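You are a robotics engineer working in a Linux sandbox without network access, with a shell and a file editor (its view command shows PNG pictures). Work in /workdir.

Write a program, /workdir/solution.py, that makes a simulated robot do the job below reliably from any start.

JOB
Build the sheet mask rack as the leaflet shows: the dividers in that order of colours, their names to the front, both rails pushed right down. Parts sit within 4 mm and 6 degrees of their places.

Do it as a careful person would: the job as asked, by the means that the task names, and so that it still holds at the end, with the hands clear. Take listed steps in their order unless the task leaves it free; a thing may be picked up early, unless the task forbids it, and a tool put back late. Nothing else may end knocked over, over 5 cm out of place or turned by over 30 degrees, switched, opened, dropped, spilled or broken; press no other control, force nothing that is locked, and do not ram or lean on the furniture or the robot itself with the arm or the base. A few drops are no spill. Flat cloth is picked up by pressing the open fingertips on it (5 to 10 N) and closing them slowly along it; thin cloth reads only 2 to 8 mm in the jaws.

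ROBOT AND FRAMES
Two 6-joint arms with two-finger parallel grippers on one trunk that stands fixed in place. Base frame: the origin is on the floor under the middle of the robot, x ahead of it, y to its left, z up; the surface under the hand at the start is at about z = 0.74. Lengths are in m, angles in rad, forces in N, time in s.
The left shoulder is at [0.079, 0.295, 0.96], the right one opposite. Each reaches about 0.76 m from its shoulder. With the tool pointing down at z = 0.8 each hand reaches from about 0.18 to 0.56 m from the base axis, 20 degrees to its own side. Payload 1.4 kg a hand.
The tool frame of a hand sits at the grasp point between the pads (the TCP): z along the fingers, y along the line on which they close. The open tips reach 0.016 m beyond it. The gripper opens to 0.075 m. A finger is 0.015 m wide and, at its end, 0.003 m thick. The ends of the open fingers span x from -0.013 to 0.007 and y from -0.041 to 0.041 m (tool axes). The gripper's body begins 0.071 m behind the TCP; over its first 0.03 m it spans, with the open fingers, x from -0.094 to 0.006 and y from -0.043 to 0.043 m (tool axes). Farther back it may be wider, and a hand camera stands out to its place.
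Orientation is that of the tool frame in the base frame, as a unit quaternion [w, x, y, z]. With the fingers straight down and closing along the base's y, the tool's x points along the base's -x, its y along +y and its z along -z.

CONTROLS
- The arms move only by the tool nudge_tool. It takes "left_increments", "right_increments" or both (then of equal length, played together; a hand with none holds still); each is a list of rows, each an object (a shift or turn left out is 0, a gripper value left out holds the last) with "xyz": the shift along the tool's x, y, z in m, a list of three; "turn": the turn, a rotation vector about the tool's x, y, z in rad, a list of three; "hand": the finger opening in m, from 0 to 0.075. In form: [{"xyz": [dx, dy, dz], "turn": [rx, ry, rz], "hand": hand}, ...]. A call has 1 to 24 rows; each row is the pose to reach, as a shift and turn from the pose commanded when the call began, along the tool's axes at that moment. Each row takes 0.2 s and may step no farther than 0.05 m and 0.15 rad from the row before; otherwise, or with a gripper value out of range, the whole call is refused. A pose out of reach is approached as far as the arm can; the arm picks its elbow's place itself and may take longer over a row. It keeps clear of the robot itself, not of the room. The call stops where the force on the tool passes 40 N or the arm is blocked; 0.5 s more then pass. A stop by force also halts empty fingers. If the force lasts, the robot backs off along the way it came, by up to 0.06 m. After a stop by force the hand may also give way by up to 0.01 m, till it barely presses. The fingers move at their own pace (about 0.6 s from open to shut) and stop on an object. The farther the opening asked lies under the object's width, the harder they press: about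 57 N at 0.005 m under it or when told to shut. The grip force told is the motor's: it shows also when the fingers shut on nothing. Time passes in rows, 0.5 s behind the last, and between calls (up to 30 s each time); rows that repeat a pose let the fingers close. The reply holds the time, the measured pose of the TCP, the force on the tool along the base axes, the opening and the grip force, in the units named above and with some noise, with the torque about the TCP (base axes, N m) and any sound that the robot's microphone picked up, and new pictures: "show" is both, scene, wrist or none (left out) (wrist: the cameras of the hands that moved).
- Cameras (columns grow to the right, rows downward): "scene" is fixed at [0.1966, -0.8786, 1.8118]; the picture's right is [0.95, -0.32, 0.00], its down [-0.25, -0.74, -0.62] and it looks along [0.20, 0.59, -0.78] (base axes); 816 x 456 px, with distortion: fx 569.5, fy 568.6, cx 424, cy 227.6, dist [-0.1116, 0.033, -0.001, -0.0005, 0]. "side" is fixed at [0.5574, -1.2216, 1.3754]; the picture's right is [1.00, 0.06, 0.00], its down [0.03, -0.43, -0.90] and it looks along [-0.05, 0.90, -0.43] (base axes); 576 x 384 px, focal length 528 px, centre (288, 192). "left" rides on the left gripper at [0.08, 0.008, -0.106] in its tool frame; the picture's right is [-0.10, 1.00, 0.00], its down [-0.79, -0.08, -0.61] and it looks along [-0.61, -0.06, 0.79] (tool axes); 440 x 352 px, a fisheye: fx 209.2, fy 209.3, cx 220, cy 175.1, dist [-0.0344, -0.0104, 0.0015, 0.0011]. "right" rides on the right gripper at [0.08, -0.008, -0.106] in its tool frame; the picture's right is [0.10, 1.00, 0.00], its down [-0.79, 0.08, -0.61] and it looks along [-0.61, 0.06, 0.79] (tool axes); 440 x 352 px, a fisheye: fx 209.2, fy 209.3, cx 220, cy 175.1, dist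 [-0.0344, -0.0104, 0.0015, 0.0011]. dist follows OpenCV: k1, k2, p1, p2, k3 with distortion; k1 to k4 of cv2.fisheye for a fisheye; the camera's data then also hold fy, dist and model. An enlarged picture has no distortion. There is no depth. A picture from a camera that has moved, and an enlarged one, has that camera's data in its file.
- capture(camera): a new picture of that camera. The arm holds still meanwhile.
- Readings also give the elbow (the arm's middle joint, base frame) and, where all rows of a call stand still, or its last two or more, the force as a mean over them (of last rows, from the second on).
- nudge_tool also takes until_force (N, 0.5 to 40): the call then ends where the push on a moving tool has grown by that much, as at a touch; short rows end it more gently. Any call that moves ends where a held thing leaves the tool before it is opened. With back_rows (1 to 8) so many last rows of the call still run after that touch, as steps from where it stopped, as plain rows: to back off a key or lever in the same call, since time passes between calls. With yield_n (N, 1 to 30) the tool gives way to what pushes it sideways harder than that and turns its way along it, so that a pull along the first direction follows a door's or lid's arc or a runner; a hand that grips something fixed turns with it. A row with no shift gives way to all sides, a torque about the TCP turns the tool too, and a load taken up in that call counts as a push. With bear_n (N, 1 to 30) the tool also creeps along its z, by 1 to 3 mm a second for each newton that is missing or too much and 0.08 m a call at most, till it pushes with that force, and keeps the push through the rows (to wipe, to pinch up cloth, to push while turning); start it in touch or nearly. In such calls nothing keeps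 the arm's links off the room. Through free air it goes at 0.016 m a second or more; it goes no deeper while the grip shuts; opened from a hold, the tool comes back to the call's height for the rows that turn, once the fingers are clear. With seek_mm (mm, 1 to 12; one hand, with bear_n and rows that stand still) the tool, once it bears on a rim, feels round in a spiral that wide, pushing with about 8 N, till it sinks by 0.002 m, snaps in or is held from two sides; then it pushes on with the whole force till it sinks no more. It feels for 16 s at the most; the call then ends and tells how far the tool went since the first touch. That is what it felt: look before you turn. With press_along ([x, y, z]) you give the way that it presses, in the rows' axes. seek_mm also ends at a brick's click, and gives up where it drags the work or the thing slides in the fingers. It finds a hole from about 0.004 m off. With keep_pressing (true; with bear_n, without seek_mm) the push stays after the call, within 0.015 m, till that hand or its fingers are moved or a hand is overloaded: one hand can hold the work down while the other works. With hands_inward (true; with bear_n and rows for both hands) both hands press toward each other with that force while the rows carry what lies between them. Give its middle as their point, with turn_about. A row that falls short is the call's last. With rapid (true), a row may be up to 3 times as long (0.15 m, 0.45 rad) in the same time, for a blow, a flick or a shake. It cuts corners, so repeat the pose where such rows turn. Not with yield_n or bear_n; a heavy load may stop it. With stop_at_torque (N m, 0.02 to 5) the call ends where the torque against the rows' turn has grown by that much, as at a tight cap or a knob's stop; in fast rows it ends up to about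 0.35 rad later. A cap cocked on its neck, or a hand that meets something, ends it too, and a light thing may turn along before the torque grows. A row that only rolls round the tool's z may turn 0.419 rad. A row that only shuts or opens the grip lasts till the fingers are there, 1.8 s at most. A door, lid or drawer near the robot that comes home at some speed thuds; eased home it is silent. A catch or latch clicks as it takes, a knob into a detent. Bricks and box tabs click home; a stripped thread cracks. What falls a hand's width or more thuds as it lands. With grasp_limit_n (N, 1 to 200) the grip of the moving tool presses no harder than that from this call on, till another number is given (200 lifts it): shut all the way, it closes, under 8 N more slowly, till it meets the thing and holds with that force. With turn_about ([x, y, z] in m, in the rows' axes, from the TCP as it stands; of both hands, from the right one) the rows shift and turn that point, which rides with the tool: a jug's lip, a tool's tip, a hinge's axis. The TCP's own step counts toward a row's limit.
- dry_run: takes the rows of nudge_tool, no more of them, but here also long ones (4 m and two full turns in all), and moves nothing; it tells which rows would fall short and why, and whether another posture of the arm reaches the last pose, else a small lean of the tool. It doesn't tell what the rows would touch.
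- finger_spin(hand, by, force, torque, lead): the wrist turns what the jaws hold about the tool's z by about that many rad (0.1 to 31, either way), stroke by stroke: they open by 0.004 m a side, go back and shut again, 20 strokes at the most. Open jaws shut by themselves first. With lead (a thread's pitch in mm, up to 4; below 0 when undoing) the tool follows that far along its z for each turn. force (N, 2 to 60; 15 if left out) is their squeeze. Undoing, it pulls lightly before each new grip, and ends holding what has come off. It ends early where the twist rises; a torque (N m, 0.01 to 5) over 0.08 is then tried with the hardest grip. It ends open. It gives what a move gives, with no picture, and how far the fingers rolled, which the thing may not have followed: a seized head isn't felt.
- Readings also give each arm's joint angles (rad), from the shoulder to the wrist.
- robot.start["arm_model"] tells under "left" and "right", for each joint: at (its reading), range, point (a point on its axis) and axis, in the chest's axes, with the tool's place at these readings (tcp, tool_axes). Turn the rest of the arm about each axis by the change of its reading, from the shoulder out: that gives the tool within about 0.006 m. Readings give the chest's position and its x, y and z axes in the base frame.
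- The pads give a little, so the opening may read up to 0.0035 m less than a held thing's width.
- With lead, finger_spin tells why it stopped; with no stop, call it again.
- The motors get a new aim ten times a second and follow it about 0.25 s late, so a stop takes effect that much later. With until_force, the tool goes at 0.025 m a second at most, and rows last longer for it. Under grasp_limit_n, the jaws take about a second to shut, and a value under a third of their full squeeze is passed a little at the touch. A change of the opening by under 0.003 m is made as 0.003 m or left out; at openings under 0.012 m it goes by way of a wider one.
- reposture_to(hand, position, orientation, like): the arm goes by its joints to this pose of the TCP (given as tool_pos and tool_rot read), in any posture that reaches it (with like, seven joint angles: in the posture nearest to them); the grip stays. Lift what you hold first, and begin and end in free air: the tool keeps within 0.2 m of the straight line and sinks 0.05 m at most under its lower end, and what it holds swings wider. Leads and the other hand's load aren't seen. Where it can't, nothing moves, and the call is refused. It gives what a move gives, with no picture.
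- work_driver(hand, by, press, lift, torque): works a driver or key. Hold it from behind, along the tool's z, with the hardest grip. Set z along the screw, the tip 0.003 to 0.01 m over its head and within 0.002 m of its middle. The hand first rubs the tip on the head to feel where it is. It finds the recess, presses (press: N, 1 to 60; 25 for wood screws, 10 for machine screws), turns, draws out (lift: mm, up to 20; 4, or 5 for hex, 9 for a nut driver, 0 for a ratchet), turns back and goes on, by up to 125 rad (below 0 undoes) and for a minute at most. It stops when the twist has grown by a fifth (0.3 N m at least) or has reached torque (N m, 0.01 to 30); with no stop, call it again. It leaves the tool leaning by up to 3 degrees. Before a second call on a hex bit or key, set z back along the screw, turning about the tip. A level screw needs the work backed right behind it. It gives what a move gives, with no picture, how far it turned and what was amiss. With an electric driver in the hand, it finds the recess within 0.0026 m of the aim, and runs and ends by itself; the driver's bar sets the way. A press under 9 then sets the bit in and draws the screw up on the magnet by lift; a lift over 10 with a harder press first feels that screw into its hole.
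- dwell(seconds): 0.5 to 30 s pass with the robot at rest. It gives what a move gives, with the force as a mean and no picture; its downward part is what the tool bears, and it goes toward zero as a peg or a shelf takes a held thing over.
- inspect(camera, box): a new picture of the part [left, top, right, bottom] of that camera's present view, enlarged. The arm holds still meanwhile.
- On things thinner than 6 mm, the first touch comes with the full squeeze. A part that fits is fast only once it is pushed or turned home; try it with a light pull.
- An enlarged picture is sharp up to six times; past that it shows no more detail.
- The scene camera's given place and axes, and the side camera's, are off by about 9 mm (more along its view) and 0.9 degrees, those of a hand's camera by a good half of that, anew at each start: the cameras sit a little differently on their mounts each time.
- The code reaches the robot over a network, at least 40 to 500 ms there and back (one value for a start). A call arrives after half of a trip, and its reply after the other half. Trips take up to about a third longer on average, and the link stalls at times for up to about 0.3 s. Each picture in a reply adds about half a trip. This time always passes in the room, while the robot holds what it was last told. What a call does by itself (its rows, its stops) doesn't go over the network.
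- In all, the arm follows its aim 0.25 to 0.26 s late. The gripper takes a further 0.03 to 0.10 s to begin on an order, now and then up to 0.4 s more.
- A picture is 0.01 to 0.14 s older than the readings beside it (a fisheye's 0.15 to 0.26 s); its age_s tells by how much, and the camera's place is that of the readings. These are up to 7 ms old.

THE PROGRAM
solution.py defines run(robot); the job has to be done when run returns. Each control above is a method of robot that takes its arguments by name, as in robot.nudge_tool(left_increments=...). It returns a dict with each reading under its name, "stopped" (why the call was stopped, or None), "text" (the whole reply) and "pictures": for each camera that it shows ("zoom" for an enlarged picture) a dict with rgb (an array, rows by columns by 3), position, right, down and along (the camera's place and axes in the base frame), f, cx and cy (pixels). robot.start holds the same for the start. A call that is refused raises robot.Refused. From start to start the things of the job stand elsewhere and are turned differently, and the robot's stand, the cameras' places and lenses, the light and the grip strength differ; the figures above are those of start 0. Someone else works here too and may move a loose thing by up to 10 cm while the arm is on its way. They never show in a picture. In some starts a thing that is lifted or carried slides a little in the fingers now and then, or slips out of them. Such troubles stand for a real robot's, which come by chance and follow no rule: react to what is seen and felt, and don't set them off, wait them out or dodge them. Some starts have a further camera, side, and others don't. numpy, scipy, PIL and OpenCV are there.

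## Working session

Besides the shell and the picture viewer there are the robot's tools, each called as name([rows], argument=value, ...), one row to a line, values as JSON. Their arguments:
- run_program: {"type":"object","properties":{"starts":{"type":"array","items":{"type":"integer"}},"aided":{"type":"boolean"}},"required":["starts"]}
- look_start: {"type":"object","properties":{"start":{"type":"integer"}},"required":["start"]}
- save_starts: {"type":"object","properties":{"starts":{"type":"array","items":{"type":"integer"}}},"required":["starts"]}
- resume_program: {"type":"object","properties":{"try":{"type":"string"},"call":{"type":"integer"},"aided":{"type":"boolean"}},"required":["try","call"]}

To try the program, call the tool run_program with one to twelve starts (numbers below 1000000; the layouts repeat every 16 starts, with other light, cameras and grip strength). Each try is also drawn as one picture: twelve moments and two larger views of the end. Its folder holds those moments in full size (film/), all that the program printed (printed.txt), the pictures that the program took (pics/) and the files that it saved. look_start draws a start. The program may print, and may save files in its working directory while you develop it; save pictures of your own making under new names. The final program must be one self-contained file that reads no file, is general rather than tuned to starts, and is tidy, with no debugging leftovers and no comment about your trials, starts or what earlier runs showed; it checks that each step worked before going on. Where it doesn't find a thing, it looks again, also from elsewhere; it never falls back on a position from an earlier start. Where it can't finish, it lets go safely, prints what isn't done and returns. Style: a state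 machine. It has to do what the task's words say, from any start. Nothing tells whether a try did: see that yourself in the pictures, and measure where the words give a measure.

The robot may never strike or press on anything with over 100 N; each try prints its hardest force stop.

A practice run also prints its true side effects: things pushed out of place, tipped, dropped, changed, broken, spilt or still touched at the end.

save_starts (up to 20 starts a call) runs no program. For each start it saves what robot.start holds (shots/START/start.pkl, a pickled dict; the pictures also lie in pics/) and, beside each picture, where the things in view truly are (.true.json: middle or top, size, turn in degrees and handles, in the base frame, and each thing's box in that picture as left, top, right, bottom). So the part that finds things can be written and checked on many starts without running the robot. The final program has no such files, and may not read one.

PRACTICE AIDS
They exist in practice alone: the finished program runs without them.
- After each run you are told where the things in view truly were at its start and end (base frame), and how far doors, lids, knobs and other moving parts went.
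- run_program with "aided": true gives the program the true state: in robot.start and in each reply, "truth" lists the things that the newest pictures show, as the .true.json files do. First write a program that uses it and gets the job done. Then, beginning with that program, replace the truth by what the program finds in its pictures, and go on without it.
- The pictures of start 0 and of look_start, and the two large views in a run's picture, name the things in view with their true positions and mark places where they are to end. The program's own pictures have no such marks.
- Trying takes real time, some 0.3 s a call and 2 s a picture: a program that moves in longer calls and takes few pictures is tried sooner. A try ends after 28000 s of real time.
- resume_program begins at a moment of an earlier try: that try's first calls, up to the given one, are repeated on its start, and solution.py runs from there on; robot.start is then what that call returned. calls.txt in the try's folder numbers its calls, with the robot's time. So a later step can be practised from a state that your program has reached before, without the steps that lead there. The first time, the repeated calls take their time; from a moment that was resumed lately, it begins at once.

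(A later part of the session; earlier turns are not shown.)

```bash
cd /workdir && ls && wc -l src/*.py dev/*.py *.py && cat build.sh
```

```text
__pycache__
_dev.py
_lib.py
build.sh
dev
dry.py
dry_extra.py
dv.py
exp
forces.py
ik2.py
kin.py
mont.py
mounts.pkl
pics
pj.py
reach.py
reach2.py
rp.py
runs
shots
solution.py
src
start0
t1.py
t10.py
t11.py
t12.py
t13.py
t2.py
t3.py
t4.py
t5.py
t6.py
t7.pkl
t7.py
t8.py
t9.py
ut.py
v
vz.py
    83 src/a_geometry.py
   228 src/b_shapes.py
   241 src/c_vision.py
   226 src/d_arm.py
   217 src/e_cell.py
   228 src/f_planner.py
   246 src/g_job.py
   180 dev/wrap.py
  1652 _dev.py
  1077 _lib.py
    54 dry.py
     0 dry_extra.py
    22 dv.py
     8 forces.py
    34 ik2.py
    43 kin.py
    11 mont.py
     4 pj.py
    35 reach.py
    26 reach2.py
    47 rp.py
  1657 solution.py
    27 t1.py
    27 t10.py
    13 t11.py
    13 t12.py
    14 t13.py
    32 t2.py
    19 t3.py
    33 t4.py
    11 t5.py
    55 t6.py
    22 t7.py
    40 t8.py
    11 t9.py
    21 ut.py
     7 vz.py
  6664 total
#!/bin/bash
# build.sh final | build.sh dev [stop_after] [resume_run call [state]]
cd /workdir
cat src/*.py > solution.py
if [ "$1" = dev ]; then
  cat dev/wrap.py >> solution.py
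  echo "_STOP_AFTER = '$2'" >> solution.py
  if [ -n "$3" ]; then echo "_RESUME = ('/workdir/runs/$3', $4, ${5:+'$5'})" >> solution.py; else echo "_RESUME = None" >> solution.py; fi
  [ -n "$EXTRA" ] && cat $EXTRA >> solution.py
fi
python3 -m py_compile solution.py && wc -l solution.py
```

```bash
cd /workdir && cat src/a_geometry.py src/b_shapes.py src/c_vision.py
```

```text
"""Builds the sheet mask rack.

The hand cameras keep a model of the table up to date by fitting the parts' edges to their
pictures. The right hand sets every part while the left hand watches from the side; parts from
the left tray are handed over first. Every part's frame has x to the back, y to the left, z up.
"""
import itertools
from collections import Counter
from contextlib import contextmanager

import cv2
import numpy as np
from scipy.optimize import linear_sum_assignment
from scipy.sparse.csgraph import dijkstra
from scipy.spatial.transform import Rotation

MM = 0.001
DEG = np.pi / 180
EX, EY, EZ = np.eye(3)
TABLE = 0.74


# ---------------------------------------------------------------------------------- geometry

def frame(position=(0, 0, 0), turn=(0, 0, 0)):
    """The pose with this position and rotation vector."""
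    pose = np.eye(4)
    pose[:3, :3] = Rotation.from_rotvec(turn).as_matrix()
    pose[:3, 3] = position
    return pose


def from_axes(position, *axes):
    u, _, vt = np.linalg.svd(np.column_stack(axes))
    pose = frame(position)
    pose[:3, :3] = u @ vt
    return pose


def invert(pose):
    return np.linalg.inv(pose)


def transform(pose, points):
    """Points through one pose, or through each of a stack of poses."""
    points = np.asarray(points, float)
    origin = pose[..., :3, 3] if points.ndim == 1 else pose[..., None, :3, 3]
    return points @ np.swapaxes(pose[..., :3, :3], -1, -2) + origin


def difference(a, b):
    """Shift and turn that lead from pose a to pose b, along a's axes."""
    step = invert(a) @ b
    return np.r_[step[:3, 3], Rotation.from_matrix(step[:3, :3]).as_rotvec()]


def moved(pose, step):
    return pose @ frame(step[:3], step[3:])


def shifted(pose, shift):
    """The pose shifted along the room's axes."""
    return frame(shift) @ pose


def unit(vectors):
    return vectors / np.maximum(np.linalg.norm(vectors, axis=-1, keepdims=True), 1e-12)


def upright(pose):
    """The pose with its z axis set straight up."""
    left = unit(pose[:3, 1] * [1, 1, 0])
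    return from_axes(pose[:3, 3], np.cross(left, EZ), left, EZ)


def spread(shift, turn):
    """Six standard deviations, given in millimetres and degrees."""
    return np.r_[np.broadcast_to(shift, 3) * MM, np.broadcast_to(turn, 3) * DEG]


def tool_pose(position, heading, lean):
    """Fingers down, the camera's side towards heading, the tips swung away from it by lean."""
    return frame(position, EZ * heading) @ frame(turn=EY * lean) @ frame(turn=EX * np.pi)


# ------------------------------------------------------------------------------------ shapes

OUTLINE, DARK, SEAM = range(3)
EDGE_STEP = 4 * MM


def box_distance(points, low, high):
    beyond = np.maximum(np.multiply(low, MM) - points, points - np.multiply(high, MM))
    return np.linalg.norm(np.maximum(beyond, 0), axis=-1) + np.minimum(beyond.max(-1), 0)


def rod_distance(points, a, b, radius):
    along = b - a
    share = np.clip(((points - a) * along).sum(-1) / (along * along).sum(-1), 0, 1)
    return np.linalg.norm(points - a - share[..., None] * along, axis=-1) - radius


def lattice(*axes):
    return np.array(list(itertools.product(*axes)), float)


class Shape:
    """A rigid form: edges to look for, a signed distance and points on its surface.

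    Measures are given in millimetres and kept in metres.
    """

    def __init__(self, low, high):
        self.low, self.high = np.multiply(low, MM), np.multiply(high, MM)
        self.edges = np.zeros((0, 14))
        self.surface = self.face = np.zeros((0, 3))

    def add_edge(self, a, b, face, other_face, kind=OUTLINE, weight=1.0):
        a, b = np.multiply(a, MM), np.multiply(b, MM)
        length = np.linalg.norm(b - a)
        count = max(1, round(length / EDGE_STEP))
        points = a + (np.arange(count)[:, None] + 0.5) / count * (b - a)
        rest = np.r_[(b - a) / count, face, other_face, kind, weight]
        self.edges = np.vstack([self.edges, np.c_[points, np.tile(rest, (count, 1))]])

    def add_loop(self, corners, face, kind=OUTLINE, weight=1.0, inward=False):
        """The edges round a face; the corners run anticlockwise about the face's normal."""
        corners = np.asarray(corners, float)
        for a, b in zip(corners, np.roll(corners, -1, 0)):
            side = unit(np.cross(b - a, face))
            self.add_edge(a, b, face, -side if inward else side, kind, weight)


class Board(Shape):
    """A flat part: an outline in y and z, with a thickness along x."""

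    CELL, BORDER = 0.5, 30

    def __init__(self, outline, thickness):
        self.outline = outline = np.array(outline, float)
        half = thickness / 2
        super().__init__([-half, *outline.min(0)], [half, *outline.max(0)])
        self.add_loop(np.insert(outline, 0, half, 1), EX)
        self.add_loop(np.insert(outline, 0, -half, 1)[::-1], -EX)
        sides = unit(np.cross(np.insert(np.roll(outline, -1, 0) - outline, 0, 0, 1), EX))
        for corner, before, after in zip(outline, np.roll(sides, 1, 0), sides):
            if np.cross(before, after)[0] > 0.5:
                self.add_edge([-half, *corner], [half, *corner], before, after)
        self.origin = outline.min(0) - self.BORDER
        mask = np.zeros(((np.ptp(outline, axis=0) + 2 * self.BORDER) / self.CELL).astype(int)[::-1], np.uint8)
        cv2.fillPoly(mask, [np.round((outline - self.origin) / self.CELL).astype(np.int32)], 1)
        outside, inside = (cv2.distanceTransform(m, cv2.DIST_L2, 5) for m in (1 - mask, mask))
        self.field = (outside - inside + 0.5) * self.CELL * MM
        grid = lattice([0], np.arange(-96, 97, 12) * MM, np.arange(6, 135, 12) * MM)
        rim = self.edges[self.edges[:, 6] > 0.9, :3][::2] * [0, 1, 1]
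        self.face = grid[self.face_distance(grid) < -2 * MM]
        self.surface = np.vstack([rim, self.face])

    def face_distance(self, points):
        cell = (points[..., 1:] / MM - self.origin) / self.CELL
        index = np.clip(np.round(cell), 0, np.array(self.field.shape[::-1]) - 1).astype(int)
        return self.field[index[..., 1], index[..., 0]] + np.abs(cell - index).max(-1).round() * self.CELL * MM

    def distance(self, points):
        return np.maximum(np.abs(points[..., 0]) - self.high[0], self.face_distance(points))


def plate_shape(shoulder, tab=None):
    side = [(79, 0), (79, 70), (73, 70), (73, 62), (60, 62), (60, 68), (58, 72),
            (58, shoulder - 4), (54, shoulder)]
    top = [] if tab is None else [(tab + 19, shoulder), (tab + 17, shoulder + 18),
                                  (tab - 17, shoulder + 18), (tab - 19, shoulder)]
    return Board(side + top + [(-y, z) for y, z in side[::-1]], 4)


GROOVES = np.arange(84, -85, -28)
BASE_TOP = 23 * MM


def rail_shape():
    notch = [(-5.3, 0), (-2.35, 4.5), (-2.35, 11), (2.35, 11), (2.35, 4.5), (5.3, 0)]
    teeth = [(y + dy, z) for y in GROOVES[::-1] for dy, z in notch]
    return Board([(-97, 0)] + teeth + [(97, 0), (97, 23), (-97, 23)], 12)


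class BaseShape(Shape):
    def __init__(self):
        super().__init__([-104, -90, 0], [104, 90, 23])
        corners = np.array([(104, 90), (-104, 90), (-104, -90), (104, -90)])
        self.add_loop(np.insert(corners, 2, 23, 1), EZ, weight=1.5)
        self.add_loop(np.insert(corners, 2, 0, 1)[::-1], -EZ, weight=0.5)
        for x, side in itertools.product(GROOVES, (-1, 1)):
            wall = x + side * 2.35
            self.add_edge([wall, -78, 21.5], [wall, 78, 21.5], EZ, -side * EX, DARK, 0.7)
            self.add_edge([x - 2, side * 80, 21.5], [x + 2, side * 80, 21.5], EZ, -side * EY, DARK, 2)
        self.surface = lattice(np.linspace(-104, 104, 12), np.linspace(-90, 90, 10), [23]) * MM
        self.face = lattice(GROOVES[1:] + 14, range(-70, 71, 20), [23]) * MM

    def distance(self, points):
        return box_distance(points, [-104, -90, -50], [104, 90, 21.4])


SLOTS = (105, 60, 15, -30)
TRAY_FLOOR = 4 * MM


class TrayShape(Shape):
    def __init__(self):
        super().__init__([-140, -115, 0], [140, 115, 20])
        self.add_loop(self.ring(0, 12), EZ)
        self.add_loop(self.ring(3, 12), EZ, SEAM, 0.5, inward=True)
        self.add_loop(self.ring(0, 0)[::-1], -EZ, weight=0.5)
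        self.surface = self.edges[self.edges[:, 12] == SEAM, :3][::3]
        self.face = lattice(range(-125, 126, 25), [-100, -85, -55, 55, 85, 100], [4]) * MM

    @staticmethod
    def ring(inset, height, radius=12):
        angles = np.radians(np.repeat([0, 90, 180, 270], 3) + np.tile([0, 45, 90], 4))
        centres = np.repeat([(1, 1), (-1, 1), (-1, -1), (1, -1)], 3, 0) * [140 - radius, 115 - radius]
        return np.insert(centres + (radius - inset) * np.c_[np.cos(angles), np.sin(angles)], 2, height, 1)

    def distance(self, points):
        dish = np.maximum(box_distance(points, [-139, -114, -50], [139, 114, 12]),
                          -box_distance(points, [-137, -112, 4], [137, 112, 90]))
        return np.minimum(dish, box_distance(points, [-38, -45, 0], [113, 45, 20]))


class FingerShape(Shape):
    """One finger, its pad at y = 0 and its back on the given side."""

    PROFILE = np.array([(-96, -55), (-75, -51), (-57, -43), (-45, -32), (-5, 16)])
    BACK = np.array([(-53, 25.5), (-15, 8), (16, 3.3)])

    def __init__(self, side):
        super().__init__([-96, min(0, 26 * side), -64], [7, max(0, 26 * side), 16])
        self.side = side
        outline = [([6, 0.8, 14.7], [6, 2.2, 14.7], -EZ, 6), ([6, 2.35, 13], [7, 6.4, -13], -EY, 1.5),
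                   ([7, 6.4, -13], [8.5, 20.8, -50], -EY, 0.7), ([-9, -0.4, 13], [-48, 1.9, -30], EY, 0.5)]
        mirror = np.array([1, side, 1])
        for a, b, dark_side, weight in outline:
            self.add_edge(a * mirror, b * mirror, unit(EX - EZ), dark_side * mirror, DARK, weight)
        profile = np.vstack([self.PROFILE, [(-25, -8), (7, 16), (7, -15), (7, -53)]])
        thickness = np.interp(profile[:, 1], *self.BACK.T)
        self.surface = np.vstack([np.insert(profile, 1, y, 1) for y in (0, side * thickness)]) * MM

    def distance(self, points):
        x, y, z = np.moveaxis(points / MM, -1, 0)
        profile = np.maximum.reduce([x - 7, -96 - x, z - 16, -64 - z,
                                     0.7 * (z - np.interp(x, *self.PROFILE.T))])
        across = np.maximum(-self.side * y, 0.92 * (self.side * y - np.interp(z, *self.BACK.T)))
        return np.maximum(profile, across) * MM


class PalmShape(Shape):
    """The gripper's body with its motors and the camera on its stalk."""

    RODS = np.array([[-44, 0, -100, -44, 0, -175], [-20, 0, -126, 80, 0, -126],
                     [89, -3, -121, 89, 3, -121]]).reshape(3, 2, 3) * MM
    RADII = np.array([33, 6, 17]) * MM

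    def __init__(self):
        super().__init__([-96, -42, -208], [106, 42, -64])
        self.surface = np.vstack([lattice([-96, -44, 7], [-42, 0, 42], [-88, -64]),
                                  lattice([-72, -16], [-20, 20], [-120, -155, -190]),
                                  lattice([77, 103], [-15, 15], [-135, -108]),
                                  [(20, 0, -126), (50, 0, -126)]]) * MM

    def distance(self, points):
        rods = [rod_distance(points, a, b, radius) for (a, b), radius in zip(self.RODS, self.RADII)]
        return np.minimum.reduce(rods + [box_distance(points, [-96, -42, -88], [7, 42, -64])])


GRIPPER = (FingerShape, PalmShape)


class Body:
    """A thing of the model, placed relative to the body that carries it."""

    def __init__(self, name, shape=None, colour=None, parent=None, local=np.eye(4)):
        self.name, self.shape, self.colour = name, shape, colour
        self.parent, self.local = parent, local

    @property
    def pose(self):
        return self.local if self.parent is None else self.parent.pose @ self.local

    @property
    def rest_pose(self):
        """The pose that counts for keeping clear of it."""
        return self.pose

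    def attach(self, parent):
        self.local = self.pose if parent is None else invert(parent.pose) @ self.pose
        self.parent = parent

    def rides_on(self, body):
        return self is body or (self.parent is not None and self.parent.rides_on(body))

    def blocks(self, eye, points, margin):
        """Which of the points this body hides from the eye."""
        into = invert(self.pose)
        eye = transform(into, eye)
        rays = transform(into, points) - eye
        rays[rays == 0] = 1e-9
        near, far = (self.shape.low - margin - eye) / rays, (self.shape.high + margin - eye) / rays
        enter = np.maximum(np.minimum(near, far).max(1), 0.04 / np.linalg.norm(rays, axis=1))
        leave = np.minimum(np.maximum(near, far).min(1), 1 - 2 * MM / np.linalg.norm(rays, axis=1))
        hit = enter < leave
        steps = np.linspace(enter[hit], leave[hit], 8 if isinstance(self.shape, Board) else 24)
        hit[hit] = (self.shape.distance(eye + steps[..., None] * rays[hit]) < margin).any(0)
        return hit


# ------------------------------------------------------------------------------------ vision

# The stretch of log chroma (red over green, blue over both) that each colour covers from its
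# palest to its fullest, and the darkest and brightest it gets.
COLOURS = {
    "white": ((0.02, -0.05), (0.07, -0.17), 45, 255),
    "grey": ((0.03, -0.10), (0.08, -0.20), 45, 255),
    "wood": ((0.17, -0.38), (0.30, -0.75), 25, 255),
    "olive": ((0.12, -0.28), (0.28, -0.85), 0, 95),
    "honey": ((0.18, -0.65), (0.30, -1.90), 15, 255),
    "pomegranate": ((0.24, -0.14), (0.90, -0.08), 15, 255),
    "aloe": ((-0.12, -0.22), (-1.10, -0.32), 10, 255),
    "cucumber": ((-0.14, -0.10), (-1.50, 0.58), 10, 255),
    "blueberry": ((0.00, 0.05), (-0.35, 0.85), 10, 255),
}


def likeness(rgb, colour):
    """From 0 to 1: how much each pixel is of that colour."""
    if colour is None:
        return np.ones(rgb.shape[:-1])
    pale, full, darkest, brightest = COLOURS[colour]
    red, green, blue = np.moveaxis(np.log(rgb + 6), -1, 0)
    chroma = np.stack([red - green, blue - (red + green) / 2], -1)
    miss = rod_distance(chroma, np.array(pale), np.array(full), 0)
    tolerance = 0.07 + 0.12 * np.linalg.norm(chroma - COLOURS["white"][1], axis=-1)
    light = rgb.mean(-1)
    outside = np.maximum(np.maximum(darkest - light, light - brightest), 0)
    return np.exp(-(miss / tolerance) ** 2 - (outside / 20) ** 2)


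class View:
    """One picture, taken by a camera of the model."""

    def __init__(self, picture, camera):
        self.camera = camera
        self.rgb = cv2.GaussianBlur(picture["rgb"].astype(np.float32), (0, 0), 0.7)
        self.size = np.array(self.rgb.shape[1::-1])
        self.focal = np.array([picture["f"], picture.get("fy", picture["f"])])
        self.centre = np.array([picture["cx"], picture["cy"]])
        self.bend = picture.get("dist")

    def project(self, points):
        """The pixels of points in the room; what the lens cannot see lands far outside."""
        local = transform(invert(self.camera.pose), points)
        off_axis = np.maximum(np.linalg.norm(local[..., :2], axis=-1), 1e-9)
        angle = np.arctan2(off_axis, local[..., 2])
        if self.bend is None:
            radius = np.tan(np.minimum(angle, 1.5))
        else:
            radius = angle * np.polyval([*self.bend[::-1], 1], angle ** 2) + 10 * (angle > 1.03)
        return local[..., :2] * (radius / off_axis)[..., None] * self.focal + self.centre

    def contains(self, pixels, border=2):
        return ((pixels > border) & (pixels < self.size - 1 - border)).all(-1)

    def sample(self, pixels, image=None):
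        return cv2.remap(self.rgb if image is None else image, pixels.astype(np.float32), None,
                         cv2.INTER_LINEAR, borderMode=cv2.BORDER_REPLICATE)

    def hidden(self, points, bodies, owner=None):
        eye = self.camera.pose[:3, 3]
        hidden = np.zeros(len(points), bool)
        for body in bodies:
            gripper = isinstance(body.shape, GRIPPER)
            margin = -0.4 * MM if body is owner else 1.5 * MM if gripper else 0.0
            hidden[~hidden] = body.blocks(eye, points[~hidden], margin)
        return hidden


class Traces:
    """Points on the model's edges in one view, and the picture's edges that lie across them."""

    KEPT = 6

    def __init__(self, view, body, bodies):
        self.view, self.body = view, body
        pose, edges = body.pose, body.shape.edges
        points = transform(pose, edges[:, :3])
        step, face, other = (edges[:, i:i + 3] @ pose[:3, :3].T for i in (3, 6, 9))
        sight = unit(view.camera.pose[:3, 3] - points)
        facing, other_facing = (face * sight).sum(1), (other * sight).sum(1)
        pixels = view.project(points)
        kind = edges[:, 12]
        keep = np.where(kind == OUTLINE, np.maximum(facing, other_facing) > 0, facing > 0.3)
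        keep &= view.contains(pixels, 4)
        keep[keep] = ~view.hidden(points[keep], bodies, body)
        self.kind = np.where((kind == OUTLINE) & (np.minimum(facing, other_facing) > 0), SEAM, kind)[keep]
        self.points, self.pixels = points[keep], pixels[keep]
        slopes = np.stack([view.project(self.points + axis * 1e-5) - self.pixels for axis in np.eye(3)], -1) / 1e-5
        along = np.einsum("nij,nj->ni", slopes, step[keep])
        outward = np.where(kind[:, None] == DARK, other, face + other)[keep]
        self.across = unit(along[:, ::-1] * [1, -1])
        self.across *= np.sign(np.einsum("ni,nij,nj->n", self.across, slopes, outward) + 1e-9)[:, None]
        self.slope = np.einsum("ni,nij->nj", self.across, slopes)
        self.weight = edges[keep, 13] * np.minimum(np.linalg.norm(along, axis=1) / 6, 1)
        self.weight *= np.where(self.kind == SEAM, 0.4, 1)

    def leverage(self, body):
        """Pixels across the edges for each of the body's six motions."""
        sign = int(self.body.rides_on(body)) - int(self.view.camera.rides_on(body))
        pose = body.pose
        moment = np.cross(self.points - pose[:3, 3], self.slope)
        return sign * np.hstack([self.slope @ pose[:3, :3], moment @ pose[:3, :3]])

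    def search(self, reach):
        """The offsets and strengths of the best picture edges within reach of each point."""
        taps = np.arange(-reach - 4, reach + 5)
        line = self.pixels[:, None] + taps[:, None] * self.across[:, None]
        along = self.across[:, None, ::-1] * [1, -1]
        rgb = sum(self.view.sample(line + k * along) for k in (-1.5, 0, 1.5)) / 3
        change = rgb[:, 5:-3] - rgb[:, 3:-5]
        steep = np.where(self.kind[:, None] == DARK, np.maximum(-change.mean(2), 0),
                         np.sqrt((change ** 2).mean(2)))
        contrast = np.maximum(steep - 1.5, 0) / (rgb[:, 4:-4].mean(2) + 15)
        like = likeness(rgb, self.body.colour)
        inner, outer = like[:, 2:-6], like[:, 7:-1]
        strength = contrast / (contrast + 0.07) * np.select(
            [self.kind[:, None] == OUTLINE, self.kind[:, None] == SEAM],
            [(0.45 + 0.55 * inner) * (1 - 0.4 * outer), 0.45 + 0.55 * np.minimum(inner, outer)],
            contrast / (contrast + 0.1) * 1.3)
        before, here, after = steep[:, :-2], steep[:, 1:-1], steep[:, 2:]
        peak = (here > before) & (here >= after) & self.view.contains(line[:, 5:-5])
        offsets = taps[5:-5] + 0.5 * (after - before) / np.maximum(2 * here - before - after, 1e-6) * peak
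        strength = strength[:, 1:-1] * peak
        best = np.argsort(-strength * (1 - 0.3 * np.abs(offsets) / reach), axis=1)[:, :self.KEPT]
        return np.take_along_axis(offsets, best, 1), np.take_along_axis(strength, best, 1)


def agreement(offsets, strengths, shift, width):
    return strengths * np.exp(-0.5 * ((offsets - shift[:, None]) / width) ** 2)


def scatter_search(lever, weight, offsets, strengths, reach):
    """The motion (in standard deviations) that lays most edges right, by the cross-entropy method."""
    random = np.random.default_rng(0)
    bins = np.arange(-reach, reach + 1)
    gains, directions = np.linalg.eigh((lever * weight[:, None]).T @ lever / weight.sum())
    directions = directions[:, gains > 0.05]
    if not directions.size:
        return np.zeros(lever.shape[1])
    lever = (lever @ directions).astype(np.float32)
    mean, cover = np.zeros(directions.shape[1]), np.eye(directions.shape[1]) * 1.3
    for width in np.geomspace(max(reach / 7, 2), 1.5, 8):
        table = (strengths[..., None] * np.exp(-0.5 * ((offsets[..., None] - bins) / width) ** 2)).max(1)
        table[:, [0, -1]] = 0
        table = (table * weight[:, None]).astype(np.float32)
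        trials = random.multivariate_normal(mean, cover, 500)
        trials[0] = mean
        index = np.clip(trials.astype(np.float32) @ lever.T + (reach + 0.5), 0, 2 * reach).astype(np.int32)
        score = table.ravel()[index + np.arange(len(table)) * len(bins)].sum(1) / weight.sum()
        elite = trials[np.argsort(0.001 * (trials ** 2).sum(1) - score)[:40]]
        mean, cover = elite[:15].mean(0), 0.25 * cover + np.atleast_2d(np.cov(elite.T))
    return directions @ mean


def fit(views, bodies, targets, free, rough=True):
    """Moves the free bodies till the targets' edges lie on those of the pictures.

    free maps each body to the standard deviations of its six motions.
    """
    origin = {body: body.local for body in free}
    sigma = np.concatenate(list(free.values()))
    for first in (rough, False, False):
        traces = [Traces(view, target, bodies) for view in views for target in targets]
        traces = [trace for trace in traces if trace.weight.sum() > 0.1]
        if not traces:
            return
        lever = np.vstack([np.hstack([trace.leverage(body) for body in free]) for trace in traces]) * sigma
        weight = np.concatenate([trace.weight for trace in traces])
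        reach = int(np.clip(2.5 * np.percentile(np.linalg.norm(lever, axis=1), 90), 8, 48)) if first else 8
        offsets, strengths = (np.vstack(part) for part in zip(*(trace.search(reach) for trace in traces)))
        strayed = np.concatenate([difference(origin[body], body.local) for body in free]) / np.maximum(sigma, 1e-9)
        strayed[sigma == 0] = 0
        motion = scatter_search(lever, weight, offsets, strengths, reach) if first else np.zeros(len(sigma))
        for width in (3, 2.5, 2, 1.5, 1.2, 1, 1) if first else (1.5, 1.2, 1, 0.9, 0.9):
            votes = agreement(offsets, strengths, lever @ motion, width)
            total = votes.sum(1)
            aim = (votes * offsets).sum(1) / (total + 1e-9)
            trust = weight * total / (total + 0.15) / width ** 2
            motion = np.linalg.solve((lever * trust[:, None]).T @ lever + np.eye(len(sigma)),
                                     lever.T @ (trust * aim) - strayed)
        for body, step in zip(free, (motion * sigma).reshape(-1, 6)):
            body.local = moved(body.local, step)


def support(views, bodies, targets):
    """How much of the targets' edges is in sight, and the share of it that the pictures bear out."""
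    seen = matched = 0.0
    for view, target in itertools.product(views, targets):
        trace = Traces(view, target, bodies)
        if len(trace.weight):
            best = agreement(*trace.search(5), np.zeros(len(trace.weight)), 1.0).max(1)
            seen += trace.weight.sum()
            matched += trace.weight @ np.minimum(best / 0.2, 1)
    return seen, matched / (seen + 2)


def sweep(view, body, bodies, plane, extent, turns, count=3):
    """The likeliest poses of a body that can slide and turn in the x-y plane of a pose.

    The picture is laid out on that plane and matched with the body's edges and colour there.
    """
    cell = 2 * MM
    into = invert(plane) @ body.pose
    edges = body.shape.edges
    points, steps = transform(into, edges[:, :3]), edges[:, 3:6] @ into[:3, :3].T
    flat = (np.abs(points[:, 2]) < 2.5 * MM) & (np.abs(steps[:, 2]) < 1 * MM)
    points, steps = points[flat, :2], steps[flat, :2]
    inside = transform(into, body.shape.face)[:, :2]
    half = int(np.linalg.norm(points, axis=1).max() / cell) + 3
    axes = [np.arange(-int(e / cell) - half, int(e / cell) + half + 1) * cell for e in extent]
    grid = transform(plane, np.stack([*np.meshgrid(*axes), np.zeros((len(axes[1]), len(axes[0])))], -1).reshape(-1, 3))
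    pixels = view.project(grid)
    seen = view.contains(pixels)
    seen[seen] = ~view.hidden(grid[seen], [other for other in bodies if isinstance(other.shape, GRIPPER)])
    seen = cv2.erode(seen.reshape(len(axes[1]), -1).astype(np.float32), np.ones((3, 3)))
    rgb = view.sample(pixels.reshape(*seen.shape, 2))
    dx, dy = (cv2.Sobel(rgb, -1, *order) / 4 / (rgb.mean(2, keepdims=True) + 15) for order in ((1, 0), (0, 1)))
    grain = ((dx + 1j * dy) ** 2).mean(2)
    grain /= np.abs(grain) + 0.08 ** 2
    maps = np.dstack([grain.real, grain.imag, likeness(rgb, body.colour) - 0.3]) * seen[..., None]
    maps = cv2.GaussianBlur(maps.astype(np.float32), (0, 0), 1.0)
    found = []
    for turn in turns:
        spin = frame(turn=EZ * turn)[:2, :2]
        model = -((steps @ spin.T) @ [1, 1j]) ** 2
        model /= np.abs(model) * len(model)
        template = np.zeros((2 * half + 1, 2 * half + 1, 3), np.float32)
        for channel, places, values in ((0, points, model.real), (1, points, model.imag), (2, inside, 0.5 / len(inside))):
            columns, rows = (np.round(places @ spin.T / cell).astype(int) + half).T
            np.add.at(template, (rows, columns, channel), values)
        _, score, _, (column, row) = cv2.minMaxLoc(cv2.matchTemplate(maps, template, cv2.TM_CCORR))
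        found.append((score, axes[0][column + half], axes[1][row + half], turn))
    best = []
    for _, *place in sorted(found, reverse=True):
        if all((np.abs(np.subtract(place, other)) > [12 * MM, 12 * MM, 7 * DEG]).any() for other in best):
            best.append(place)
    return [plane @ frame([x, y, 0], EZ * turn) @ into for x, y, turn in best[:count]]
```

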